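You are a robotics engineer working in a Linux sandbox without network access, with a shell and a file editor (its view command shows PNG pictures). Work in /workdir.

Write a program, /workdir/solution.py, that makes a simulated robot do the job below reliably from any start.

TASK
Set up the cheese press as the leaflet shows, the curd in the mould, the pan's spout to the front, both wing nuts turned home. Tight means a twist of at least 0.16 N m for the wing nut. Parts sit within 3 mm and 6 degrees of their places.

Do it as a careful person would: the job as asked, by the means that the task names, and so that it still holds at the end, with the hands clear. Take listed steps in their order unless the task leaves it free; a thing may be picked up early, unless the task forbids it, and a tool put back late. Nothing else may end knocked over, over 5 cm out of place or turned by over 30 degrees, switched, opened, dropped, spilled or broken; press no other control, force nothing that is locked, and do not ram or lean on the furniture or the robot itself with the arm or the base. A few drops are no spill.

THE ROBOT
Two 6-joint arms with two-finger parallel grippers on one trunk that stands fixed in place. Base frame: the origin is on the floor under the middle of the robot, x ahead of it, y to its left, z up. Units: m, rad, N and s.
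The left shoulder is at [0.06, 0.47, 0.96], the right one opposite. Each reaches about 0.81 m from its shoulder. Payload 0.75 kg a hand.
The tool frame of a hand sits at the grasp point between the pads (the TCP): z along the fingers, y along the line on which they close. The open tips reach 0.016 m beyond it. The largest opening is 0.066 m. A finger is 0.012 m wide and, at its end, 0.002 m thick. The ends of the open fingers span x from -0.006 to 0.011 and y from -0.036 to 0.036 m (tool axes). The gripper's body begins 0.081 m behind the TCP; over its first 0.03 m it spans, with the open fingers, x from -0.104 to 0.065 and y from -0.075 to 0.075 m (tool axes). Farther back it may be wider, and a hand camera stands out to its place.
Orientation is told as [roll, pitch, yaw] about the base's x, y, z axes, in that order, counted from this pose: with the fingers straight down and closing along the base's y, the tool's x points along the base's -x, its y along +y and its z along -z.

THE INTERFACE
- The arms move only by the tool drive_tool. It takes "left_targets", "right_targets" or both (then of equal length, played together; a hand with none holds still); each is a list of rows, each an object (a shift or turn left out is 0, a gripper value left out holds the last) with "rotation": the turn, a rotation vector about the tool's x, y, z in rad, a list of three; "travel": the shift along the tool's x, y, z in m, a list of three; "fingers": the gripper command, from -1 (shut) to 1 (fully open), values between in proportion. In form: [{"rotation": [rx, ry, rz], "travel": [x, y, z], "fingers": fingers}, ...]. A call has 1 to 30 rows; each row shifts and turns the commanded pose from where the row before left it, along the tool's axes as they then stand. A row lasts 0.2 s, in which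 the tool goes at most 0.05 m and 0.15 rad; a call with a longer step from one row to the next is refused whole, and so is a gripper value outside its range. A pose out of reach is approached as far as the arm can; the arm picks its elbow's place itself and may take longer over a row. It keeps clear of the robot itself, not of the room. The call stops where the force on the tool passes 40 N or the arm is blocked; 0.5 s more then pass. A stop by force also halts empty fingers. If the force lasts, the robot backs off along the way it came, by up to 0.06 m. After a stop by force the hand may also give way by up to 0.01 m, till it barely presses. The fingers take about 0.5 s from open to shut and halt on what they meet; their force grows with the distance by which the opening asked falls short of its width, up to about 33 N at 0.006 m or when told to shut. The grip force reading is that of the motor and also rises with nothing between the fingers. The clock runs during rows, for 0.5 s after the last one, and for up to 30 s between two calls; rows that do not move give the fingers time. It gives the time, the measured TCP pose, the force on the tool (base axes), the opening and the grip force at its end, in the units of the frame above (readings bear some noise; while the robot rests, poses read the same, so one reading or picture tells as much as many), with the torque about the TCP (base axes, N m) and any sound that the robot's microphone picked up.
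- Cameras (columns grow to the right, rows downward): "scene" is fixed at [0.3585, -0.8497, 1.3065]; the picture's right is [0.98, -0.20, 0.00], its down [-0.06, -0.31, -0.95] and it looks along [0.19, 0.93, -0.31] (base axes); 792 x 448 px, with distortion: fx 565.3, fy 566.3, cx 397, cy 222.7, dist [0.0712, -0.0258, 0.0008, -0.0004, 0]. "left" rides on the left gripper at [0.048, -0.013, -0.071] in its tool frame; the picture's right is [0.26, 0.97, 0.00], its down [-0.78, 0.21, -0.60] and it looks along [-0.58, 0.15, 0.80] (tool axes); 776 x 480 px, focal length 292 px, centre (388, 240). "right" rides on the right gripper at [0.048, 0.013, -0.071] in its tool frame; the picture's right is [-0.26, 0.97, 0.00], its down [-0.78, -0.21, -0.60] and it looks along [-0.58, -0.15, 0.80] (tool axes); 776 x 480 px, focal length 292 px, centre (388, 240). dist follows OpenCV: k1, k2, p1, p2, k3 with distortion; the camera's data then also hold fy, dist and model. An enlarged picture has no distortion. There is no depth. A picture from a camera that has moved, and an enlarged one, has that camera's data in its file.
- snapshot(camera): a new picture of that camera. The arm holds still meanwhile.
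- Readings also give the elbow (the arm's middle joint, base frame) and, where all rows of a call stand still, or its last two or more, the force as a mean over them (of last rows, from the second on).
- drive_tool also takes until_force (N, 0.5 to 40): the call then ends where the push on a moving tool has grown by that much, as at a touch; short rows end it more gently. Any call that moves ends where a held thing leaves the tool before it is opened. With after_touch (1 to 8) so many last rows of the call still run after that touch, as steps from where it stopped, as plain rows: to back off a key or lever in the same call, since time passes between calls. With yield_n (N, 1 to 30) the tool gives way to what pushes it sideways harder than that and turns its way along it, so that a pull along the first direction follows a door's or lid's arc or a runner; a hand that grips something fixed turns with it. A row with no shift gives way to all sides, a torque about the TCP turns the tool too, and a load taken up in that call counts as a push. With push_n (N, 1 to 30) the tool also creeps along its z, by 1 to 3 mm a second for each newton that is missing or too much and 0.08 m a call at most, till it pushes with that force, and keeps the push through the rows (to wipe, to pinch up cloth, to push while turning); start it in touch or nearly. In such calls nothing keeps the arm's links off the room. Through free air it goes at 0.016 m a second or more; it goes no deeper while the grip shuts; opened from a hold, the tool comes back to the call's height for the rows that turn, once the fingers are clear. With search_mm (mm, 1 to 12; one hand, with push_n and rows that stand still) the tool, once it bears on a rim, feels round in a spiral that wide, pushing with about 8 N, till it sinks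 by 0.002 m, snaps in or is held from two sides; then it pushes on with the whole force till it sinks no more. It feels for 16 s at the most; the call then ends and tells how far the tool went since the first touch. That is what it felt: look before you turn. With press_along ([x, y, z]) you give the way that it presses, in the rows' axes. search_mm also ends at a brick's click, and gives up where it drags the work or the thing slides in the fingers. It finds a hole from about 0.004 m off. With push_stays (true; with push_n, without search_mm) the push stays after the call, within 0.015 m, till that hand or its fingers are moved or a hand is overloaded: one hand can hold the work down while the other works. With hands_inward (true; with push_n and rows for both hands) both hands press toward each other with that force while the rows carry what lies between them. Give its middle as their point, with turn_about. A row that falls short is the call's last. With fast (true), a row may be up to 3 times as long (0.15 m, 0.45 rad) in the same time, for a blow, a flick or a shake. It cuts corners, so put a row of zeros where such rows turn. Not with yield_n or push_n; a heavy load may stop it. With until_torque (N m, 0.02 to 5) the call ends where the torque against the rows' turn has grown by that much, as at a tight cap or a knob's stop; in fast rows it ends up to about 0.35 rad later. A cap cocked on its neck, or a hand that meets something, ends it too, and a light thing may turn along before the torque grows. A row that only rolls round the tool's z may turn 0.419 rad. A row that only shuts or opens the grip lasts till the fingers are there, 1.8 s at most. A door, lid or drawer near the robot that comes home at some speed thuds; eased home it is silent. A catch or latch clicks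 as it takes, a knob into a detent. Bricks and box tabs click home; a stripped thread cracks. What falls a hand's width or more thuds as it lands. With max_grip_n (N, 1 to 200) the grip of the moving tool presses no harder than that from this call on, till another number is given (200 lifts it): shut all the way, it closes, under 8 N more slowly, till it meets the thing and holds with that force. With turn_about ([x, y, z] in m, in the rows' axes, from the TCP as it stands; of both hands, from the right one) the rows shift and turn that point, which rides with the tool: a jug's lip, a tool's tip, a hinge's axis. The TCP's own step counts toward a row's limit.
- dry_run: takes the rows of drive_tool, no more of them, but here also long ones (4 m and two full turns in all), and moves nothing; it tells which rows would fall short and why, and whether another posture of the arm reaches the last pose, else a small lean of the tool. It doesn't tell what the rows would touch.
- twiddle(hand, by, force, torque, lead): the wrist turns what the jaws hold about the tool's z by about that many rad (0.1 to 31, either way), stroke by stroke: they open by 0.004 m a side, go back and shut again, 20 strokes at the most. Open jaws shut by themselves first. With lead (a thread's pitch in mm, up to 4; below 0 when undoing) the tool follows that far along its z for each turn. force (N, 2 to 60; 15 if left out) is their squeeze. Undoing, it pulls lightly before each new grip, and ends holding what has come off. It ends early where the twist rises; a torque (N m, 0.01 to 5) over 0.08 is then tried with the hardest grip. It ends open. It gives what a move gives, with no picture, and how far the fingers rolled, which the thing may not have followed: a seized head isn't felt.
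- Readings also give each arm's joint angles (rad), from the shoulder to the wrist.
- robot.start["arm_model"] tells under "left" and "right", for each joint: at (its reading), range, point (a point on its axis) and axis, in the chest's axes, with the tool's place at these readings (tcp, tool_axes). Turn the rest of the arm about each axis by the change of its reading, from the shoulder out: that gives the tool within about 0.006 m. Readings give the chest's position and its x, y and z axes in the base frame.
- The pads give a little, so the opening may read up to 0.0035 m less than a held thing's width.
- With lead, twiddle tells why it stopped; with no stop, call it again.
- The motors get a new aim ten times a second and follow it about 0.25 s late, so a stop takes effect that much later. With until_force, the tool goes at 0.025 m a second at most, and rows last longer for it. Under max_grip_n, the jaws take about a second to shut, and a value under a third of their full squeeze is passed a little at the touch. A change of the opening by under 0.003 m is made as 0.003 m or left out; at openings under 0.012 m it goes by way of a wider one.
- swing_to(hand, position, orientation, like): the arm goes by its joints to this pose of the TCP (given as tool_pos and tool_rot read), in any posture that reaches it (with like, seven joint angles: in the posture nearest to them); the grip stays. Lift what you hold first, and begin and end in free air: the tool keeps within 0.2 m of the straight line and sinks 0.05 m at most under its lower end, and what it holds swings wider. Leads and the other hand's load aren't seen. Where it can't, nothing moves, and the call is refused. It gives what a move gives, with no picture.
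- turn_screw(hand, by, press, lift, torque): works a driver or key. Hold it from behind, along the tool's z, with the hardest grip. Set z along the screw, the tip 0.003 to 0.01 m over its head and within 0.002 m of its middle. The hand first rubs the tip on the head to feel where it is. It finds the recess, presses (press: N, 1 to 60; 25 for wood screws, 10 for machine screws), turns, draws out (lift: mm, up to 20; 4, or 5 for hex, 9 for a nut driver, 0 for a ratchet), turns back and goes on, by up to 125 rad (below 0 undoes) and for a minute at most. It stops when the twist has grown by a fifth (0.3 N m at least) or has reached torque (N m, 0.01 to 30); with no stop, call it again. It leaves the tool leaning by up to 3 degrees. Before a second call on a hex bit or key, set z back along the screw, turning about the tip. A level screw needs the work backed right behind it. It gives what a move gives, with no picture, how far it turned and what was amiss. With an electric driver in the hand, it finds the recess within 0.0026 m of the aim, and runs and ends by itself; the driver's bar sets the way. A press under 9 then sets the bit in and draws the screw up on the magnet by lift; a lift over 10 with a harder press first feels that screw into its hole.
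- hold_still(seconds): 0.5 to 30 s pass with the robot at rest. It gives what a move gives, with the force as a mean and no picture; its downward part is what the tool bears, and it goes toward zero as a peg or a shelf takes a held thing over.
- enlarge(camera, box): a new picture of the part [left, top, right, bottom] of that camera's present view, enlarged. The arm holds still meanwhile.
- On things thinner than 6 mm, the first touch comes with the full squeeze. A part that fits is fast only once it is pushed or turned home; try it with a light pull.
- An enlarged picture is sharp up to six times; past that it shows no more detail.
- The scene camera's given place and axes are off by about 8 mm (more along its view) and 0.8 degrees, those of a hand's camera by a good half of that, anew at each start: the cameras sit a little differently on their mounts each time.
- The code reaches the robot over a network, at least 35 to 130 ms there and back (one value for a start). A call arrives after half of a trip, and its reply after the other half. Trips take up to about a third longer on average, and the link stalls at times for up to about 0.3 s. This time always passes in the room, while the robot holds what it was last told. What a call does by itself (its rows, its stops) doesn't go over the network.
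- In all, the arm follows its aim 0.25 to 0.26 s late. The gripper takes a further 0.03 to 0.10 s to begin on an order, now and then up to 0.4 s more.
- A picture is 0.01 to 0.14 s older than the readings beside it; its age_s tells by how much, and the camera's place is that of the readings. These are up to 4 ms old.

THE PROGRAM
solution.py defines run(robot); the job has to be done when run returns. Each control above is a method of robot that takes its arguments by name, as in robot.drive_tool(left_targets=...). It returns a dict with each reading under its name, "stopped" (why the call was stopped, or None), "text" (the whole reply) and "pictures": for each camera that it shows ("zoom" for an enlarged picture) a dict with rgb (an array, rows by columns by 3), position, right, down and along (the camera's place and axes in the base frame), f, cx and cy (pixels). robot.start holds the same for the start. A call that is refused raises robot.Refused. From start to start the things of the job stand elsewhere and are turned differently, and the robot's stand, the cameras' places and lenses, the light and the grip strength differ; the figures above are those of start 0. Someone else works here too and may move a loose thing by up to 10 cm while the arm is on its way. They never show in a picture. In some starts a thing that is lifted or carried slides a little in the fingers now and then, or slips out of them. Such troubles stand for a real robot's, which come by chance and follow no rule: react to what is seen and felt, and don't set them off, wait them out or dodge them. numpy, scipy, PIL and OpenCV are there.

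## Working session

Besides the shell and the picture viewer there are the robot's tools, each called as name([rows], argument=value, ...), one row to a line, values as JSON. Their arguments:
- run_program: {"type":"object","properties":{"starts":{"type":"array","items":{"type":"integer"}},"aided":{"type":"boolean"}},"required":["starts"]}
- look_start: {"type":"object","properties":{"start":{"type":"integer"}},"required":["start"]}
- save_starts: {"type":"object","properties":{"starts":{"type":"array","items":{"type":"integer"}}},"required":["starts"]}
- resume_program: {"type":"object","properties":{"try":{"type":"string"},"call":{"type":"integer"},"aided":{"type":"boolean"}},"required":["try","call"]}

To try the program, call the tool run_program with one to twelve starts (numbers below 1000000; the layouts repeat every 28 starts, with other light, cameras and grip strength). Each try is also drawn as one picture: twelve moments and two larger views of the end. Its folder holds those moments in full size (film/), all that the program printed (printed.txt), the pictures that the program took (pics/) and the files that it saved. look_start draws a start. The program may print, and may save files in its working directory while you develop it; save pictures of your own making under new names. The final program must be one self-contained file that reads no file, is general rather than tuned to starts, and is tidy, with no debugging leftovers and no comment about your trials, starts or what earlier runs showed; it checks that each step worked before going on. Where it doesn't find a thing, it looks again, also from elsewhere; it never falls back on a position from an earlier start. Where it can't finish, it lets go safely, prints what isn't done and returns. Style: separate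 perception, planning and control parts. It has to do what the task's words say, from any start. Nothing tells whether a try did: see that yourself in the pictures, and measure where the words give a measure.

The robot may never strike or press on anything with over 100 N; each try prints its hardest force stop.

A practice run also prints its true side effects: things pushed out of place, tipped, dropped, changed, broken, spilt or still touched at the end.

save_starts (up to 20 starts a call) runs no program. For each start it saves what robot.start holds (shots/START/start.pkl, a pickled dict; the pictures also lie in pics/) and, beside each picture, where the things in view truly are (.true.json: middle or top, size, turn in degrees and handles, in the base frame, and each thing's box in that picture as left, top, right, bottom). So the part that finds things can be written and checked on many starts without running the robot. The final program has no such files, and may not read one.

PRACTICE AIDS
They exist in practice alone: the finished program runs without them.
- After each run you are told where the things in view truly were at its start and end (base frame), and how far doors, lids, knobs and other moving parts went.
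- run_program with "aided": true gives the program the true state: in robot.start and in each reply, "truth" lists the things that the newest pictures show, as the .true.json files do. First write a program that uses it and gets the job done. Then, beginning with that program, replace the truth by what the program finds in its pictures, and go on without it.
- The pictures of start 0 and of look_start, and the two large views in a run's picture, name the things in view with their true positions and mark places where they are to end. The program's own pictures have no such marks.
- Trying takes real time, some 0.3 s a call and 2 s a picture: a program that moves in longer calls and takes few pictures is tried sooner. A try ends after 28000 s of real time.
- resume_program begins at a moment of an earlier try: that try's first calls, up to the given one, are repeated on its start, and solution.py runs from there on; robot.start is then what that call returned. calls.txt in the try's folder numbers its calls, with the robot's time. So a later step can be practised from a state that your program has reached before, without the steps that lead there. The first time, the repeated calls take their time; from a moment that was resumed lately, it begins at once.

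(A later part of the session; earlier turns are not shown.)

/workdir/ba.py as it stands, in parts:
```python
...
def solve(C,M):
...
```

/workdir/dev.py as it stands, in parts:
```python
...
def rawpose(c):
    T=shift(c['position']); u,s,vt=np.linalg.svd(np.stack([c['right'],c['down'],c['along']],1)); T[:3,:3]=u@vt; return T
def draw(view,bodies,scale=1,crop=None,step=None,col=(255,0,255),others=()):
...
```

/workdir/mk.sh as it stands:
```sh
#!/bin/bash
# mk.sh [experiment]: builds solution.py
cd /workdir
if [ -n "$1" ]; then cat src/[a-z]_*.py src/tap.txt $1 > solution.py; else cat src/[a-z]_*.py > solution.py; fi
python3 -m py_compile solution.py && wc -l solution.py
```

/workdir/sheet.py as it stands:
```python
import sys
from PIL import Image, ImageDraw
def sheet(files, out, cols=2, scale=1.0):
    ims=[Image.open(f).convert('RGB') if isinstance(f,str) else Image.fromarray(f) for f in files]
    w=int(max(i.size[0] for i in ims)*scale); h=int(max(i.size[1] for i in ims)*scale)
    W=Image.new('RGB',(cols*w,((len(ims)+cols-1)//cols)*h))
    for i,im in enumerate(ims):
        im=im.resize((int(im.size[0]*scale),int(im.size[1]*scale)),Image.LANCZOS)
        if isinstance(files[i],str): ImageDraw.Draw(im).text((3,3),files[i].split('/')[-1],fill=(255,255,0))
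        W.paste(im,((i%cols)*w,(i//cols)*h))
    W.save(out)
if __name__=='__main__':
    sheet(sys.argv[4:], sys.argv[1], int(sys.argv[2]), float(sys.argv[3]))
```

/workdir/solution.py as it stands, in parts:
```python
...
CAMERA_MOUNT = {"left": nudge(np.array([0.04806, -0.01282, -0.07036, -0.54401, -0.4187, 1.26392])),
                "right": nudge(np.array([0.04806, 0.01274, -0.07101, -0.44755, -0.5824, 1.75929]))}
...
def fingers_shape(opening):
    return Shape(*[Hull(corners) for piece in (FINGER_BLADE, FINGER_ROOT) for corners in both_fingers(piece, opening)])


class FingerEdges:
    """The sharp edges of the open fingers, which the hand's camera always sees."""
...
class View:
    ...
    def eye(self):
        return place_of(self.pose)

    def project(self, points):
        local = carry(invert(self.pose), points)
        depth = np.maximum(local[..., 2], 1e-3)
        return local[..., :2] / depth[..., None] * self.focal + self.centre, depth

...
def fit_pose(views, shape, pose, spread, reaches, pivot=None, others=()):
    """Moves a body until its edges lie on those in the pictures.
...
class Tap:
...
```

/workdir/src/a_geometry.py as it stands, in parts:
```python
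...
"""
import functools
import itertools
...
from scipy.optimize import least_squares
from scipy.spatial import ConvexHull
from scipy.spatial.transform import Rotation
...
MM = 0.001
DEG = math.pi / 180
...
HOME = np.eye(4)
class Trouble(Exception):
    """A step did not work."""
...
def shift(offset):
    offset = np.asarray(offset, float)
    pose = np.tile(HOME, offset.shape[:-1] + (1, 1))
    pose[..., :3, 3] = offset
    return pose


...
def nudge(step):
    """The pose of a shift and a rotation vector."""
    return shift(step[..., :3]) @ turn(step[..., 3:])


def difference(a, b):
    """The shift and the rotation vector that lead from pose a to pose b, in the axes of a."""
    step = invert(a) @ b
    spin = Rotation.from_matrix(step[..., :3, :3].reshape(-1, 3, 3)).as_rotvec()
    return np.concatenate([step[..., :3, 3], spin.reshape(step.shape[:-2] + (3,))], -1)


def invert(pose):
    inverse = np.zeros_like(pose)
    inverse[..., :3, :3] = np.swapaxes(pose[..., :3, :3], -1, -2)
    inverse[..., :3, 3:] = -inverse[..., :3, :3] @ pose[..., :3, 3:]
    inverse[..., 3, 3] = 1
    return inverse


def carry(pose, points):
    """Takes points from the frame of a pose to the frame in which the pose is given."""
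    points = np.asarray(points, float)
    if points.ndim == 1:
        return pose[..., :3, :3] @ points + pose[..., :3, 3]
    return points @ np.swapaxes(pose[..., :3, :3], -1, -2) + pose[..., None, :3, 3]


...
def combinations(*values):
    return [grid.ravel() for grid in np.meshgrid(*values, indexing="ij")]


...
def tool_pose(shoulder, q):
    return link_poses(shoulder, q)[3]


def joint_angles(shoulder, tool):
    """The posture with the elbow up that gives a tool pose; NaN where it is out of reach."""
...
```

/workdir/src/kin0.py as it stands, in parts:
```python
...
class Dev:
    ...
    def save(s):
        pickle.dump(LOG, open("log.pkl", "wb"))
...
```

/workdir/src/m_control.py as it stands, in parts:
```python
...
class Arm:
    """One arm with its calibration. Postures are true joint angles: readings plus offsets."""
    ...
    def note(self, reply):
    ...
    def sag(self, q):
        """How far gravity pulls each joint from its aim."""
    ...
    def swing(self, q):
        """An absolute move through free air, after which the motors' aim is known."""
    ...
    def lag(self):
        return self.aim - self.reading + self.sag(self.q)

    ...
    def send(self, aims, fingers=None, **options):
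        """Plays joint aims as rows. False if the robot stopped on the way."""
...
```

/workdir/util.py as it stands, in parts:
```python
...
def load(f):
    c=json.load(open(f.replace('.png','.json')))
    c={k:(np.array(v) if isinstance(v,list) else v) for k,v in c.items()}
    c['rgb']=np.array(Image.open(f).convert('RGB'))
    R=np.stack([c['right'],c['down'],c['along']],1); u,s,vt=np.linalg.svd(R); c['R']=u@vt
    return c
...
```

```bash
cd /workdir; cat > t9.py <<'EOF'
exec(open('dev.py').read())
np.set_printoptions(precision=1,suppress=True,linewidth=200)
for s in (1,3):
    S=[x for x in pickle.load(open(f'runs/010_start{s}/servo.pkl','rb')) if x[1]!='big'][:24]
    q=np.array([x[3] for x in S])*1e3; a=np.array([x[4] for x in S])*1e3
    for j in (0,1,2,5):
        print(s,j,' '.join(f'{da:+.1f}>{dq:+.1f}[{l:.0f}]' for da,dq,l in zip(np.diff(a[:,j]),np.diff(q[:,j]),(a-q)[1:,j]) if abs(da)>.01 or abs(dq)>1))
L=pickle.load(open('runs/010_start1/log.pkl','rb'))
for e in L[18:22]: print(e['kw'],[l for l in e['text'].split('\n') if not l.startswith(('left','chest'))])
EOF
python3 t9.py
```

```text
1 0 +1.4>+0.4[5] +1.0>+3.6[2] -28.3>-23.9[-2] +7.1>+1.0[4] +1.8>+1.8[4] -13.7>-9.1[-2] +5.9>-1.5[6] +1.9>+5.9[2] +330.8>+325.9[7] +0.1>+1.9[5] -8.1>-4.1[1] +13.1>+5.9[8] +3.2>+4.5[7] -7.2>-2.6[2] -1.5>-3.2[4] +4.6>+6.5[3] -2.6>+1.1[-1]
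1 1 -20.9>-2.7[-20] -4.4>-5.5[-19] +0.0>-1.0[-18] -26.8>-26.7[-18] +17.3>+2.2[-3] -16.7>-8.1[-11] +0.0>-1.1[-10] +19.2>+9.0[-0] +2.6>+1.1[1] +1.5>+6.6[-4] +336.7>+328.8[4] +0.0>+4.2[-0] -21.6>-0.7[-21] -30.9>-29.8[-22] -0.9>+1.8[-24] -2.7>-3.8[-23] +36.9>+12.6[1] -27.7>-3.2[-23] -0.0>-3.9[-20]
1 2 +19.9>+2.6[6] +6.3>+5.6[7] +0.0>+1.7[5] +34.8>+32.1[8] +0.2>+7.6[1] -18.1>-3.6[-14] -4.6>-2.9[-15] -1.6>-0.4[-17] -1.2>-5.1[-13] -331.6>-313.4[-30] +0.0>-9.4[-21] +23.4>+9.4[-7] +51.1>+48.0[-5] +2.4>-0.5[-2] +2.9>+4.0[-3] -32.2>-11.5[-24] -2.2>-9.7[-16] +20.6>+8.7[-4]
1 5 -15.1>-11.9[-2] +8.0>+0.6[6] -20.8>-16.9[2] +7.3>+1.0[8] +2.5>+6.3[4] -13.7>-10.5[2] +0.0>-1.5[3] +2.6>+4.3[2] +0.0>-2.1[4] +287.8>+290.3[1] -0.6>+2.6[-2] -3.2>-5.9[1] +18.6>+9.8[10] +3.1>+4.2[8] -8.9>-2.3[2] -1.9>-4.4[5] +6.6>+10.0[1] -4.0>-6.2[3]
3 0 +8.8>+7.2[9] +1.7>+6.6[4] -29.2>-24.4[-1] +5.7>+4.9[-1] -5.0>-0.5[-5] +0.0>-1.0[-4] -11.4>-17.7[2] +4.4>+1.7[5] +5.6>+3.5[7] +327.4>+340.9[-6] -8.4>-13.0[-2] +5.2>-0.9[4] +11.7>+16.2[-0] -6.0>-4.8[-1] -2.5>+0.1[-3] -2.2>+0.4[-6] -2.6>-0.4[-8]
3 1 -25.0>-7.4[-15] +18.5>+4.7[-1] -45.6>-32.8[-14] -0.0>-1.4[-13] +13.8>+1.2[-0] +4.3>+3.5[1] +1.3>+3.7[-1] -15.3>-0.7[-16] +344.0>+327.1[1] +5.3>+4.0[3] +1.4>+3.1[1] -51.5>-27.8[-23] -1.3>-0.3[-24] -1.1>-4.5[-21] +0.0>+1.3[-22] +33.3>+11.9[-0] -21.7>-1.3[-21] -0.0>+0.5[-21]
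3 2 +24.0>+0.6[1] +34.0>+32.8[2] +0.9>+2.8[0] -24.3>-7.7[-16] +20.8>+6.5[-2] -16.6>-4.3[-14] +14.6>-0.4[1] -339.0>-315.2[-23] -7.3>-5.7[-25] -0.1>-5.1[-20] +81.8>+62.4[-0] -20.2>-6.3[-14] +19.6>+4.3[1] +0.0>-2.3[3] -26.7>-0.5[-23] -8.5>-19.7[-12] +23.9>+15.6[-3] +0.0>+1.2[-5]
3 5 +3.8>+4.1[5] +0.0>+2.7[2] -31.3>-25.4[-4] +13.3>+8.8[1] -8.7>-1.5[-6] -10.1>-14.5[-2] +7.3>-0.3[5] +4.2>+0.4[9] +282.8>+303.1[-11] -8.4>-16.7[-3] +11.4>+5.1[4] +13.3>+15.9[1] -6.3>-3.5[-2] +3.7>+1.5[0] -5.9>+0.1[-5] -3.5>-1.1[-8] -2.4>+0.3[-10]
{'right_targets': [{'travel': [-0.007414777410078566, 0.0015846686199598725, -0.00046320592722604026], 'rotation': [-0.001561195288393154, 0.00019760897058668966, -0.0009953948078721341]}, {'travel': [-0.002158932807014846, 0.003251630090249258, -0.0014731116330941596], 'rotation': [-0.0031334712147537283, -0.0016636139770360386, -0.0019964313723714075]}, {'travel': [-0.0014174760822969756, 0.002192030469860884, -0.000962671447853003], 'rotation': [-0.0021039562775890335, -0.0010801107752039405, -0.0013396479205915418]}, {'travel': [-0.000702305589790897, 0.001103222843072571, -0.0004751966869716018], 'rotation': [-0.0010563789872051748, -0.0005313355338777975, -0.0006724186292144359]}]} ['time_s: 27.9', 'right_tool_pos: [0.3048, -0.391, 1.2139]', 'right_tool_rot: [0.004, -0.098, 0.293]', 'right_force: [-3.9, -2.4, -8.6]', 'right_moment: [-0.01, -0.17, 0.0]', 'right_width: 0.066', 'right_finger_force: 0.1', 'right_joint angles: [0.311, -0.272, 0.0, 1.328, 0.002, 1.988, 0.017]', 'right_elbow: [0.038, -0.4771, 1.2651]', "right joints allow a turn about the tool's z of: [2.967, -2.967]"]
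{'right_targets': [{'travel': [0.0047911825720904355, -1.681474836823238e-05, -0.0004394510903711346], 'rotation': [0.001139414460145224, -0.008720077235471498, -0.015831421969406876]}]} ['time_s: 28.8', 'right_tool_pos: [0.3044, -0.3912, 1.2139]', 'right_tool_rot: [0.002, -0.1, 0.305]', 'right_force: [6.0, 2.1, 6.8]', 'right_moment: [-0.01, 0.15, 0.0]', 'right_width: 0.066', 'right_finger_force: 0.1', 'right_joint angles: [0.311, -0.274, 0.0, 1.33, 0.002, 1.988, 0.003]', 'right_elbow: [0.037, -0.4769, 1.2649]', "right joints allow a turn about the tool's z of: [2.967, -2.967]"]
{'right_targets': [{'travel': [0.0011195177615499485, -0.0002821243581346278, 0.0005002187945781778], 'rotation': [0.0025096275852437944, 4.566295945012831e-05, 0.00810709552257747]}]} ['time_s: 29.6', 'right_tool_pos: [0.3025, -0.3913, 1.2137]', 'right_tool_rot: [0.0, -0.099, 0.307]', 'right_force: [6.2, 1.5, 7.5]', 'right_moment: [-0.02, 0.18, 0.02]', 'right_width: 0.066', 'right_finger_force: 0.1', 'right_joint angles: [0.312, -0.281, 0.0, 1.337, 0.0, 1.988, 0.005]', 'right_elbow: [0.035, -0.4781, 1.265]', "right joints allow a turn about the tool's z of: [2.967, -2.967]"]
{'right_targets': [{'travel': [0.0, 0.0, 0.0], 'rotation': [0.0, 0.0, 0.0]}]} ['time_s: 30.4', 'right_tool_pos: [0.3023, -0.3914, 1.2135]', 'right_tool_rot: [0.0, -0.099, 0.307]', 'right_force: [5.4, 2.1, 6.4]', 'right_mean force: [6.24, 1.64, 7.29]', 'right_moment: [0.01, 0.16, 0.02]', 'right_width: 0.066', 'right_finger_force: 0.0', 'right_joint angles: [0.312, -0.281, 0.0, 1.339, 0.0, 1.986, 0.005]', 'right_elbow: [0.035, -0.4781, 1.265]', "right joints allow a turn about the tool's z of: [2.967, -2.967]"]
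```

```bash
cd /workdir; cat > exp/e7.py <<'EOF'
def run(robot):
    robot = Tap(robot); S = []
    a = Arm(robot, "right")
    q0 = np.array([0.0,-0.1,1.3,-.1,1.5,0.0]); d=np.array([1,1,-1.5,1,1,-1.])
    for name,step,rows,rest,kw in [('1',2,1,0,{}),('4',8,1,0,{}),('4rest',8,1,2,{}),('4multi',8,4,0,{}),('.25',.5,1,0,{}),('force',8,1,0,{'until_force':30}),('swing',8,0,0,{}),('20',30,3,0,{}),('fast',8,1,0,{'fast':True})]:
        a.swing(q0); a.send((a.aim+d*.03)[None]); 
        for i in range(12):
            if rows: 
                A=a.aim+d*step*1e-3*np.r_[np.arange(1,rows+1)/rows,[1]*rest][:,None]; a.send(A,**kw)
            else: a.swing(a.aim+a.sag(a.q)+d*step*1e-3)
            S.append((name,a.q,a.aim,a.lag(),a.force,a.moment))
    _pk.dump(S, open('servo.pkl', 'wb')); robot.save()
EOF
./mk.sh exp/e7.py
```

```text
627 solution.py
```

run_program(starts=[3], aided=true)

```text
start 3: the program ran to its end; ended at 117 s after 126 calls; force stops 0; side effects: none; picture: runs/011_start3/film.png
truly, at the start (base frame, m): press base middle [0.506, -0.035, 1.032], turned -91.0 degrees; drip pan middle [0.508, 0.4, 0.934], turned -90.0 degrees; draining grid middle [0.534, 0.178, 0.942], turned 104.0 degrees; cheese mould middle [0.385, 0.215, 0.962], turned -90.0 degrees; wrapped curd middle [0.375, 0.33, 0.952], turned -90.0 degrees; follower disc middle [0.393, 0.516, 0.929], turned 6.0 degrees; pusher block middle [0.352, -0.485, 0.957], turned -97.0 degrees; pressure bar middle [0.563, -0.424, 0.935], turned 92.0 degrees; press spring middle [0.577, -0.228, 0.945], turned 80.0 degrees; spring washer middle [0.465, -0.354, 0.935], turned -91.0 degrees; press spring middle [0.428, -0.474, 0.945], turned 46.0 degrees; spring washer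 middle [0.464, -0.419, 0.935], turned -91.0 degrees; wing nut middle [0.411, -0.218, 0.934], turned 146.0 degrees; wing nut middle [0.391, -0.375, 0.934], turned 53.0 degrees; dairy board middle [0.46, 0.315, 0.92], turned -90.0 degrees; press parts board middle [0.465, -0.334, 0.928], turned -91.0 degrees
truly, at the end (base frame, m): press base middle [0.506, -0.035, 1.032], turned -91.0 degrees; drip pan middle [0.508, 0.4, 0.934], turned -90.0 degrees; draining grid middle [0.534, 0.178, 0.942], turned 104.0 degrees; cheese mould middle [0.385, 0.215, 0.962], turned -90.0 degrees; wrapped curd middle [0.375, 0.33, 0.952], turned -90.0 degrees; follower disc middle [0.393, 0.516, 0.929], turned 6.0 degrees; pusher block middle [0.352, -0.485, 0.957], turned -97.0 degrees; pressure bar middle [0.563, -0.424, 0.935], turned 92.0 degrees; press spring middle [0.577, -0.228, 0.945], turned 80.0 degrees; spring washer middle [0.465, -0.354, 0.935], turned -91.0 degrees; press spring middle [0.428, -0.474, 0.945], turned 46.0 degrees; spring washer middle [0.464, -0.419, 0.935], turned -91.0 degrees; wing nut middle [0.411, -0.218, 0.934], turned 146.0 degrees; wing nut middle [0.391, -0.375, 0.934], turned 53.0 degrees; dairy board middle [0.46, 0.315, 0.92], turned -90.0 degrees; press parts board middle [0.465, -0.334, 0.928], turned -91.0 degrees
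```

```bash
cd /workdir; cat > t9.py <<'EOF'
exec(open('dev.py').read())
np.set_printoptions(precision=1,suppress=True,linewidth=200)
S=pickle.load(open(sorted(glob.glob('runs/*/servo.pkl'))[-1],'rb')); Sh=np.array([.06,-.47,.96])
for n in dict.fromkeys(s[0] for s in S):
    G=[s for s in S if s[0]==n]; lag=np.array([s[3] for s in G])*1e3
    e=np.array([difference(tool_pose(Sh,s[1]),tool_pose(Sh,s[1]+s[3]-lag.mean(0)/1e3)) for s in G])*1e3
    print(n,'mean',lag.mean(0),'sd',lag.std(0),'cart sd',e.std(0)); print('     j0',lag[:,0],'j1',lag[:,1])
EOF
python3 t9.py
```

```text
1 mean [ 2.6  3.9 -3.1  2.4  0.3 -2.1] sd [1.  2.1 3.2 2.7 3.  3.6] cart sd [0.3 0.6 0.2 2.6 2.2 3.6]
     j0 [2.7 3.  3.  3.  4.2 4.  2.4 1.  2.9 1.3 1.3 2.4] j1 [ 3.1  2.9 -0.   1.1  1.8  5.3  6.4  4.2  7.1  5.7  4.4  4.6]
4 mean [ 2.3  7.5 -7.2  4.3  3.3 -4.1] sd [1.9 1.7 2.3 2.2 2.4 2.4] cart sd [0.2 0.6 0.3 1.7 1.7 2.5]
     j0 [ 1.2  3.6 -0.4  3.1  4.4  1.4  1.9 -0.9 -0.   4.2  4.6  4.4] j1 [ 5.1 10.   8.8  6.9  8.3  5.5  9.8  8.2  8.1  5.9  8.1  5.1]
4rest mean [ 0.6  7.5 -7.2  4.2  1.7 -4.6] sd [2.1 2.  3.7 2.8 3.3 2.1] cart sd [0.4 0.6 0.6 2.2 1.9 2. ]
     j0 [-0.8 -3.9 -1.  -0.1 -0.9  1.7  2.9  2.9 -0.9  1.7  2.1  3.7] j1 [ 5.9  6.1  6.4 10.4  7.   9.  11.8  8.4  4.   6.8  6.9  7.6]
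4multi mean [ 3.2  7.8 -6.5  0.1  1.6 -3.7] sd [1.5 2.2 3.2 3.3 2.1 3.1] cart sd [0.5 0.5 0.6 2.8 1.5 2.4]
     j0 [0.9 4.1 4.8 0.7 2.4 5.5 2.1 2.6 2.6 5.6 3.6 3.7] j1 [ 7.2  5.8  8.4  5.3 10.4 10.5  6.1  4.8  6.5  7.3 10.5 11.1]
.25 mean [ 1.8  5.9 -5.5  3.3  1.9 -4.9] sd [1.8 1.6 1.7 2.1 1.7 1.2] cart sd [0.4 0.4 0.3 1.5 1.6 1.5]
     j0 [ 4.2  4.7  3.1  2.9  2.8  2.   2.5  0.7 -0.6 -0.  -0.5 -0.4] j1 [7.5 7.9 8.5 7.4 4.1 4.3 5.8 4.1 4.6 6.1 6.9 3.7]
force mean [  3.2   9.  -10.5   3.5   5.4  -2.3] sd [1.9 1.6 2.2 2.2 2.  2.6] cart sd [0.4 0.6 0.4 1.8 1.7 2. ]
     j0 [0.5 3.9 7.  4.6 4.1 2.1 3.5 1.1 0.2 5.  2.7 3.2] j1 [ 9.   9.6 12.2 11.6  9.5  7.6  8.1  7.6  6.1  8.6  9.1  8.5]
swing mean [ 2.   8.5 -9.6  4.5  4.5 -3.8] sd [2.1 1.7 2.7 2.5 2.7 2.1] cart sd [0.2 0.6 0.4 2.  1.8 2.4]
     j0 [ 2.1  1.9  2.6  2.3 -0.4  5.1 -2.4  5.   3.8  2.1  1.7 -0. ] j1 [ 8.5 10.2  7.7  7.2  6.9  9.   9.1 11.9 10.1  5.6  9.4  7. ]
20 mean [  2.8  10.5 -10.3   2.    4.2  -4.1] sd [2.1 1.6 4.  2.6 3.9 2.5] cart sd [0.4 0.5 0.8 2.  1.9 1.9]
     j0 [ 0.   1.5 -0.7  4.5  2.1  1.9  1.1  4.8  7.1  3.9  3.2  4.3] j1 [ 9.1  9.   9.1 14.  11.  12.8  9.2  9.8 11.3  8.5 11.5 10. ]
fast mean [ 1.6  6.9 -7.8  4.9  4.8 -4.4] sd [1.3 1.7 3.  1.9 3.  2.3] cart sd [0.3 0.4 0.5 1.5 2.2 1.7]
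     j0 [ 2.8  0.6  0.1  3.7  1.4 -0.4  1.2  0.5  1.7  1.5  4.   1.7] j1 [ 6.6  7.5  4.4  7.7  5.2  5.4  7.5  5.2  6.   8.3 10.3  8.9]
```

```bash
cd /workdir; cat > exp/e7.py <<'EOF'
def run(robot):
    robot = Tap(robot); S = []
    a = Arm(robot, "right")
    q0 = np.array([0.0,0.1,1.1,0,1.5,0.0])
    a.swing(q0)
    for k in range(8): a.send((q0-a.sag(q0)+(-1)**k*.016*(1-k/8))[None])
    a.send((q0-a.sag(q0))[None])
    for name,row,n in [('zero',{'travel':[0,0,0]},1),('1um',{'travel':[0,1e-6,0]},1),('.1mm',{'travel':[0,1e-4,0]},1),('.3mm',{'travel':[0,3e-4,0]},1),('1mm',{'travel':[0,1e-3,0]},1),('.1mmx10',{'travel':[0,1e-4,0]},10),('3mm',{'travel':[0,3e-3,0]},1),('roll',{'rotation':[0,0,.05]},1),('zero2',{'travel':[0,0,0]},1)]:
        out=[]
        for i in range(10):
            r=robot.drive_tool(right_targets=[{k:[x*(-1)**i for x in v] for k,v in row.items()}]*n+[{'travel':[0,0,0]}]*3); a.note(r)
            out.append(np.r_[r['right_mean force'],(a.q-q0)*1e3])
        out=np.array(out); print(name,'Fx',out[:,0].round(1),'Fz',out[:,2].round(1),'\n   q0',out[:,3].round(1),'q sd',out[:,3:].std(0).round(1))
    robot.save()
EOF
./mk.sh exp/e7.py
```

```text
629 solution.py
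```

run_program(starts=[3], aided=true)

```text
start 3: the program ran to its end; ended at 150 s after 100 calls; force stops 0; side effects: none; picture: runs/012_start3/film.png
truly, at the start (base frame, m): press base middle [0.506, -0.035, 1.032], turned -91.0 degrees; drip pan middle [0.508, 0.4, 0.934], turned -90.0 degrees; draining grid middle [0.534, 0.178, 0.942], turned 104.0 degrees; cheese mould middle [0.385, 0.215, 0.962], turned -90.0 degrees; wrapped curd middle [0.375, 0.33, 0.952], turned -90.0 degrees; follower disc middle [0.393, 0.516, 0.929], turned 6.0 degrees; pusher block middle [0.352, -0.485, 0.957], turned -97.0 degrees; pressure bar middle [0.563, -0.424, 0.935], turned 92.0 degrees; press spring middle [0.577, -0.228, 0.945], turned 80.0 degrees; spring washer middle [0.465, -0.354, 0.935], turned -91.0 degrees; press spring middle [0.428, -0.474, 0.945], turned 46.0 degrees; spring washer middle [0.464, -0.419, 0.935], turned -91.0 degrees; wing nut middle [0.411, -0.218, 0.934], turned 146.0 degrees; wing nut middle [0.391, -0.375, 0.934], turned 53.0 degrees; dairy board middle [0.46, 0.315, 0.92], turned -90.0 degrees; press parts board middle [0.465, -0.334, 0.928], turned -91.0 degrees
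truly, at the end (base frame, m): press base middle [0.506, -0.035, 1.032], turned -91.0 degrees; drip pan middle [0.508, 0.4, 0.934], turned -90.0 degrees; draining grid middle [0.534, 0.178, 0.942], turned 104.0 degrees; cheese mould middle [0.385, 0.215, 0.962], turned -90.0 degrees; wrapped curd middle [0.375, 0.33, 0.952], turned -90.0 degrees; follower disc middle [0.393, 0.516, 0.929], turned 6.0 degrees; pusher block middle [0.352, -0.485, 0.957], turned -97.0 degrees; pressure bar middle [0.563, -0.424, 0.935], turned 92.0 degrees; press spring middle [0.577, -0.228, 0.945], turned 80.0 degrees; spring washer middle [0.465, -0.354, 0.935], turned -91.0 degrees; press spring middle [0.428, -0.474, 0.945], turned 46.0 degrees; spring washer middle [0.464, -0.419, 0.935], turned -91.0 degrees; wing nut middle [0.411, -0.218, 0.934], turned 146.0 degrees; wing nut middle [0.391, -0.375, 0.934], turned 53.0 degrees; dairy board middle [0.46, 0.315, 0.92], turned -90.0 degrees; leaflet middle [0.728, -0.365, 1.048], turned -93.0 degrees
zero Fx [9.1 8.2 7.6 7.1 6.5 6.3 5.8 5.5 5.3 4.9] Fz [6.2 5.8 5.2 4.8 4.2 3.9 3.6 3.3 3.  2.6] 
   q0 [-1.9 -1.9 -1.9 -1.9 -1.9 -1.9 -2.2 -2.2 -2.2 -2.2] q sd [0.1 1.  1.2 0.1 0.6 0.1]
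1um Fx [4.5 4.3 4.  3.7 3.3 3.2 3.4 3.2 2.6 1.9] Fz [2.6 2.1 1.9 2.  1.5 1.5 1.7 1.5 1.2 0.5] 
   q0 [-2.2 -1.1 -1.1 -1.1 -0.8 -0.8 -0.8 -0.8 -0.8 -0.8] q sd [0.4 0.4 0.7 1.  1.5 0.4]
.1mm Fx [-5.  -4.4 -3.7 -3.6 -2.9 -2.6 -2.5 -2.  -1.8 -1.5] Fz [-6.4 -5.2 -4.6 -4.3 -3.9 -3.3 -3.  -2.6 -2.4 -2.1] 
   q0 [-1.1 -0.8 -1.1 -1.1 -0.8 -1.1 -1.1 -0.   0.3  0.3] q sd [0.6 0.6 1.2 1.2 0.8 0.6]
.3mm Fx [-1.5 -1.1 -0.9 -0.7 -1.1 -0.6 -0.6 -0.3 -0.5  0.3] Fz [-2.  -1.5 -1.4 -1.1 -1.2 -1.  -0.7 -1.1 -0.8 -0.9] 
   q0 [-0.2 -0.2  0.1  0.1  0.1  0.1  0.1  0.1  0.3  0.3] q sd [0.2 0.2 0.7 0.1 0.5 0.2]
1mm Fx [-2.9 -0.9 -3.1 -2.8  0.2  0.3  1.   0.9  0.5 -2.6] Fz [-3.4 -1.2 -3.7 -3.   0.5 -0.1  1.   0.8  1.  -2. ] 
   q0 [0.9 0.9 0.9 1.2 1.2 1.2 1.2 1.2 1.4 1.4] q sd [0.2 0.2 0.6 0.1 0.4 0.2]
.1mmx10 Fx [ 1.2 -0.1 -2.5  0.1  1.4  4.5 -2.1  0.6  2.  -3.2] Fz [ 0.8 -0.3 -1.9  0.2  1.4  4.  -2.3  1.   1.6 -3.7] 
   q0 [1.4 1.4 1.4 1.4 1.7 1.7 2.  2.  2.  2. ] q sd [0.2 0.4 1.  0.1 0.6 0.2]
3mm Fx [ 1.  -0.4 -1.  -0.8 -1.8 -0.8  0.9 -3.8 -2.   1. ] Fz [ 1.2  0.1 -0.7 -0.4 -1.1 -0.5  1.2 -3.2 -1.5  0.7] 
   q0 [4.1 3.3 5.  3.8 6.  5.2 5.2 5.2 6.9 4.1] q sd [1.  0.4 1.  0.7 0.7 0.9]
roll Fx [ 0.4  5.   2.7 -0.8  0.4  3.9 -6.2 -1.6 -1.8  1.6] Fz [ 0.9  5.4  2.9 -0.5 -0.3  4.  -5.9 -2.2 -1.9  1.4] 
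   q0 [2.1 1.7 2.1 1.6 2.1 1.6 1.4 1.9 1.6 2.1] q sd [ 0.3  0.5  0.7  1.5  2.7 21.2]
zero2 Fx [4.  3.9 3.2 3.5 3.2 2.7 2.3 2.2 2.3 2.1] Fz [3.8 3.4 3.  2.9 2.3 2.4 1.9 1.6 2.  1.9] 
   q0 [2.1 2.1 1.8 1.8 1.8 1.8 1.8 1.8 1.6 1.6] q sd [0.2 0.2 0.5 0.1 0.3 0.2]
```

```bash
cd /workdir
cat > src/d_calibration.py <<'EOF'


# ---- Calibration: the cameras against the fingers, the joints against the counter's speckles ----

class Shot(View):
    """A picture of a hand camera, with the joint readings at which it was taken."""

    def __init__(self, picture, arm):
        super().__init__(picture, None)
        told = shift(picture["position"])
        axes = np.stack([picture["right"], picture["down"], picture["along"]], 1)
        told[:3, :3] = Rotation.from_matrix(axes).as_matrix()
        self.arm, self.opening = arm, arm.opening
        self.reading = joint_angles(arm.shoulder, told @ invert(CAMERA_MOUNT[arm.side]))
        self.calibrate()

    def calibrate(self):
        self.tool = tool_pose(self.arm.shoulder, self.reading + self.arm.offsets)
        self.pose = self.tool @ self.arm.mount
        self.blockers = [(fingers_shape(self.opening), self.tool)]

    def in_hand(self):
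        """The same picture, with the tool frame for its world."""
        view = copy.copy(self)
        view.pose, view.blockers = self.arm.mount, [(fingers_shape(self.opening), HOME)]
        return view

    def free_of_fingers(self):
        mask = np.full(self.rgb.shape[:2], 255, np.uint8)
        for solid in fingers_shape(self.opening).solids:
            outline = self.project(carry(self.tool, solid.corners))[0].clip(-9000, 9000)
            cv2.fillConvexPoly(mask, cv2.convexHull(outline.astype(np.int32)), 0)
        return cv2.erode(mask, np.ones((7, 7), np.uint8))


def calibrate_camera(arm, shots):
    views = [shot.in_hand() for shot in shots]
    for view in views:
        view.blockers = []
    spread = np.r_[[4 * MM] * 3, [0.6 * DEG] * 3]
    fits = [fit_pose(views, FingerEdges(shots[0].opening), shift(guess * MM), spread,
                     np.array([6, 3, 1.5, 1, 0.5, 0.5]) * MM, pivot=arm.mount)
            for guess in np.r_[[[0, 0, 0]], 5 * np.eye(3), -5 * np.eye(3)]]
    fingers, support = max(fits, key=lambda fit: fit[1])
    arm.mount = invert(fingers) @ arm.mount
    return support


class Chart:
    """A level patch of the workplace as a picture from straight above."""

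    def __init__(self, low, high, cell):
        self.low, self.cell = np.array(low, float), cell
        rows, columns = np.ceil((np.array(high) - low) / cell).astype(int)
        self.spots = self.spot(np.stack(np.meshgrid(np.arange(columns), np.arange(rows)), -1))

    def spot(self, pixels):
        return self.low + np.asarray(pixels)[..., ::-1] * self.cell

    def pixel(self, spots):
        return ((np.asarray(spots)[..., :2] - self.low) / self.cell)[..., ::-1]

    def draw(self, shot, height):
        """The shot as it looks on this level, and how squarely it sees each spot (0: not at all)."""
        points = np.dstack([self.spots, np.full(self.spots.shape[:2], height)])
        pixels = shot.project(points)[0].astype(np.float32)
        seen = cv2.remap(shot.free_of_fingers(), pixels, None, cv2.INTER_NEAREST) > 0
        steepness = (shot.eye[2] - height) / norm(points - shot.eye, axis=-1)
        return cv2.remap(shot.rgb, pixels, None, cv2.INTER_LINEAR), (seen * steepness).astype(np.float32)


WORKPLACE = ([0.2, -0.85], [0.9, 0.85])
USUAL_COUNTER_HEIGHT = 0.91


def speckles(shot, chart, height):
    picture, quality = chart.draw(shot, height)
    grey = cv2.cvtColor(picture, cv2.COLOR_RGB2GRAY)
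    mask = cv2.erode(np.uint8(quality > 0.6), np.ones((11, 11), np.uint8))
    sift = cv2.SIFT_create(2500, contrastThreshold=0.012)
    unique = {point.pt: point for point in sift.detect(grey, mask) if point.size < 8}
    points, looks = sift.compute(grey, [cv2.KeyPoint(*point.pt, point.size, 0) for point in unique.values()])
    return chart.spot(np.reshape([point.pt for point in points], (-1, 2))), looks


def common_speckles(first, second):
    """The same spots of the counter in two charts, which may lie some centimetres apart."""
    (spots_a, looks_a), (spots_b, looks_b) = first, second
    if min(len(spots_a), len(spots_b)) < 20:
        return None
    near = np.uint8(cdist(spots_a, spots_b) < 0.09)
    matches = cv2.BFMatcher().knnMatch(looks_a, looks_b, 2, near)
    pairs = np.array([(m[0].queryIdx, m[0].trainIdx) for m in matches
                      if len(m) == 2 and m[0].distance < 0.75 * m[1].distance])
    if len(pairs) < 20:
        return None
    a, b = spots_a[pairs[:, 0]], spots_b[pairs[:, 1]]
    agree = cv2.findHomography(a, b, cv2.RANSAC, 1.2 * MM)[1].ravel() > 0
    keep = np.flatnonzero(agree)[::1 + agree.sum() // 50]
    return (a[keep], b[keep]) if agree.sum() >= 15 else None


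def calibrate_joints(arms, shots):
    """Finds the joints' offsets and the counter's height; returns that height and the misfit left."""
    chart = Chart(*WORKPLACE, 1.2 * MM)
    features = [speckles(shot, chart, USUAL_COUNTER_HEIGHT) for shot in shots]
    owners, rays = [], []
    for i, j in itertools.combinations(range(len(shots)), 2):
        common = common_speckles(features[i], features[j])
        if common is not None:
            owners += [(i, j)] * len(common[0])
            rays.append([carry(invert(shots[k].pose), np.insert(spots, 2, USUAL_COUNTER_HEIGHT, axis=1))
                         for k, spots in zip((i, j), common)])
    if len(owners) < 200:
        raise Trouble("the counter shows too little pattern to calibrate the arms")
    owners, rays = np.array(owners).T, np.concatenate(rays, axis=1)
    arm_of = [arms.index(shot.arm) for shot in shots]
    shoulders, mounts = np.array([arm.shoulder for arm in arms]), np.array([arm.mount for arm in arms])
    readings = np.array([shot.reading for shot in shots])
    jitter = np.r_[[0.1 * MM] * 3, [0.5e-3] * 3]
    spread = np.r_[0.03, np.tile(np.r_[0.02, 0.02, 0.02, 0.06, 0.03, 0.06, [0.15 * MM] * 3, [1.5e-3] * 3], len(arms)),
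                   np.tile(jitter, len(shots))]

    def unpack(x):
        x = x * spread
        per_arm, per_shot = x[1:1 + 12 * len(arms)].reshape(-1, 12), x[1 + 12 * len(arms):].reshape(-1, 6)
        return USUAL_COUNTER_HEIGHT + x[0], per_arm[:, :6], mounts @ nudge(per_arm[:, 6:]), nudge(per_shot)

    def gaps(x):
        height, offsets, cameras, shakes = unpack(x)
        poses = (tool_pose(shoulders[arm_of], readings + offsets[arm_of]) @ cameras[arm_of] @ shakes)[owners]
        ways = np.einsum("...ij,...j->...i", poses[..., :3, :3], rays)
        spots = poses[..., :2, 3] + ways[..., :2] * (height - poses[..., 2:3, 3]) / ways[..., 2:]
        return spots[0] - spots[1]

    x = np.zeros(len(spread))
    for tolerance in np.array([40, 10, 4, 2, 1, 0.6, 0.6, 0.6]) * MM:
        gap = gaps(x)
        weight = np.repeat(1 / (1 + (gap ** 2).sum(1) / tolerance ** 2) / tolerance, 2)
        slope = np.stack([(gaps(x + step) - gap).ravel() * 1e3 for step in 1e-3 * np.eye(len(x))], 1) * weight[:, None]
        x -= np.linalg.solve(slope.T @ slope + np.eye(len(x)), slope.T @ (gap.ravel() * weight) + x)
    height, offsets, cameras, _ = unpack(x)
    for arm, offset, camera in zip(arms, offsets, cameras):
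        arm.offsets, arm.mount = offset, camera
    for shot in shots:
        shot.calibrate()
    return height, np.median(norm(gaps(x), axis=1)), x
EOF
sed -i 's/^import functools$/import copy\nimport functools/; s/^from scipy.spatial import ConvexHull/from scipy.spatial import ConvexHull\nfrom scipy.spatial.distance import cdist/' src/a_geometry.py
cat >> dev.py <<'EOF'
class FakeRobot:
    def __init__(s,start): s.start=pickle.load(open(f'/workdir/shots/{start%28}/start.pkl','rb'))
def truth_of(start): return json.load(open(f'/workdir/shots/{start%28}/pics/000_scene.true.json'))['things']
def load_survey(run,n=16,cal=True):
    start=int(run.split('start')[-1]); rb=FakeRobot(start); arms={s:Arm(rb,s) for s in ('right','left')}
    fs=[f for f in sorted(glob.glob(f'/workdir/runs/{run}/pics/*.png')) if not f.split('/')[-1].startswith('000') and f[:-4].endswith(('left','right'))][:n]
    shots=[Shot(picture(f),arms[f[:-4].split('_')[-1]]) for f in fs]
    cf=f'/workdir/runs/{run}/cal.pkl'; h=None
    if cal:
        if not os.path.exists(cf):
            for a in arms.values(): calibrate_camera(a,[s for s in shots if s.arm is a])
            for s in shots: s.calibrate()
            h=calibrate_joints(list(arms.values()),shots)[0]
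            pickle.dump((h,{k:(a.offsets,a.mount) for k,a in arms.items()}),open(cf,'wb'))
        h,c=pickle.load(open(cf,'rb'))
        for k,a in arms.items(): a.offsets,a.mount=c[k]
        for s in shots: s.calibrate()
    return arms,shots,h
EOF
cat > t10.py <<'EOF'
exec(open('dev.py').read())
for run in sys.argv[1:]:
    arms,shots,_=load_survey(run,cal=False); t=time.time()
    for a in arms.values():
        s=calibrate_camera(a,[s for s in shots if s.arm is a]); d=difference(CAMERA_MOUNT[a.side],a.mount); a.m0=a.mount
        print(run,a.side,'sup %.2f'%s,d[:3]*1e3,d[3:]/DEG)
    for s in shots: s.calibrate()
    t1=time.time(); h,mis,x=calibrate_joints(list(arms.values()),shots)
    print('  h %.4f misfit %.2f mm'%(h,mis*1e3),'t %.1f %.1f'%(t1-t,time.time()-t1),'jitter',x[25:].reshape(-1,6).std(0))
    for a in arms.values(): d=difference(a.m0,a.mount); print('  ',a.side,a.offsets/DEG,d[:3]*1e3,d[3:]/DEG)
EOF
python3 t10.py 010_start{0,1,2,3,4,5}
```

```text
010_start0 right sup 0.76 [-1.24 -4.06 -1.3 ] [ 0.01  0.44 -0.05]
010_start0 left sup 0.70 [-2.61  1.13 -3.99] [0.14 0.21 0.33]
  h 0.9147 misfit 0.25 mm t 5.2 18.7 jitter [0.61 0.42 0.79 1.28 1.58 0.8 ]
   right [ 0.33 -0.04 -0.    0.87 -0.64  2.54] [ 0.26  0.06 -0.06] [-0.03  0.07 -0.04]
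   left [ 0.41  0.01  0.22  0.6   1.55 -3.12] [-0.1   0.24  0.1 ] [ 0.01 -0.01  0.03]
010_start1 right sup 0.77 [-1.79 -0.31 -3.75] [ 0.2   0.05 -0.32]
010_start1 left sup 0.72 [-1.19 -3.76 -3.29] [ 0.11  0.05 -0.28]
  h 0.9136 misfit 0.27 mm t 3.6 17.1 jitter [0.41 0.45 0.71 1.04 1.38 1.05]
   right [ 0.61  0.14  0.15 -2.32 -0.69  0.87] [-0.19  0.13  0.01] [ 0.06 -0.    0.07]
   left [-0.64  0.16  0.12  1.13 -1.72  3.34] [-0.02  0.18 -0.14] [ 0.05 -0.08 -0.05]
010_start2 right sup 0.74 [-0.41  2.09 -6.42] [0.04 0.45 0.12]
010_start2 left sup 0.55 [-2.48  4.04  2.61] [-0.35 -0.27  0.17]
  h 0.9159 misfit 0.30 mm t 4.5 14.9 jitter [0.34 0.29 0.56 0.7  0.52 0.63]
   right [ 0.53  0.1  -0.3   0.65 -2.12  2.03] [ 0.08  0.2  -0.03] [ 0.03  0.03 -0.01]
   left [ 0.77 -0.01 -0.12  0.06  1.26  2.22] [-0.14  0.04  0.11] [-0.05 -0.12 -0.04]
010_start3 right sup 0.73 [ 0.29 -1.7   0.06] [0.47 0.11 0.22]
010_start3 left sup 0.73 [4.26 0.98 2.37] [ 0.2   0.26 -0.36]
  h 0.9159 misfit 0.26 mm t 3.5 12.9 jitter [0.62 0.39 0.94 1.06 1.53 0.97]
   right [-0.76 -0.36  0.28  1.66 -0.03 -1.03] [0.41 0.01 0.16] [-0.02 -0.01 -0.16]
   left [ 0.16 -0.   -0.07 -0.95 -0.13 -4.29] [-0.09  0.24  0.13] [ 0.04 -0.03 -0.  ]
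010_start4 right sup 0.74 [0.48 3.28 0.17] [-0.59  0.02 -0.03]
010_start4 left sup 0.66 [ 1.38  1.47 13.42] [ 0.03 -0.11 -0.16]
  h 0.9160 misfit 0.25 mm t 3.1 14.7 jitter [1.08 0.7  1.36 1.67 2.87 1.44]
   right [-0.99 -0.07 -0.22  2.55  1.77 -3.02] [0.29 0.08 0.09] [-0.   -0.03 -0.12]
   left [-0.72  0.    0.09  1.71  0.36 -0.56] [ 0.13  0.37 -0.  ] [ 0.06 -0.07 -0.1 ]
010_start5 right sup 0.68 [ 0.07  2.42 -7.43] [0.02 0.25 0.16]
010_start5 left sup 0.69 [ 4.22  2.17 -1.2 ] [-0.28  0.54 -0.13]
  h 0.9144 misfit 0.26 mm t 3.2 13.9 jitter [0.5  0.49 0.49 0.98 1.13 0.92]
   right [ 0.93 -0.06  0.26 -2.79  1.27  1.74] [0.01 0.24 0.09] [0.03 0.04 0.03]
   left [ 0.48 -0.07  0.34 -1.93  1.13 -0.05] [-0.1   0.33 -0.05] [ 0.04 -0.    0.03]
```

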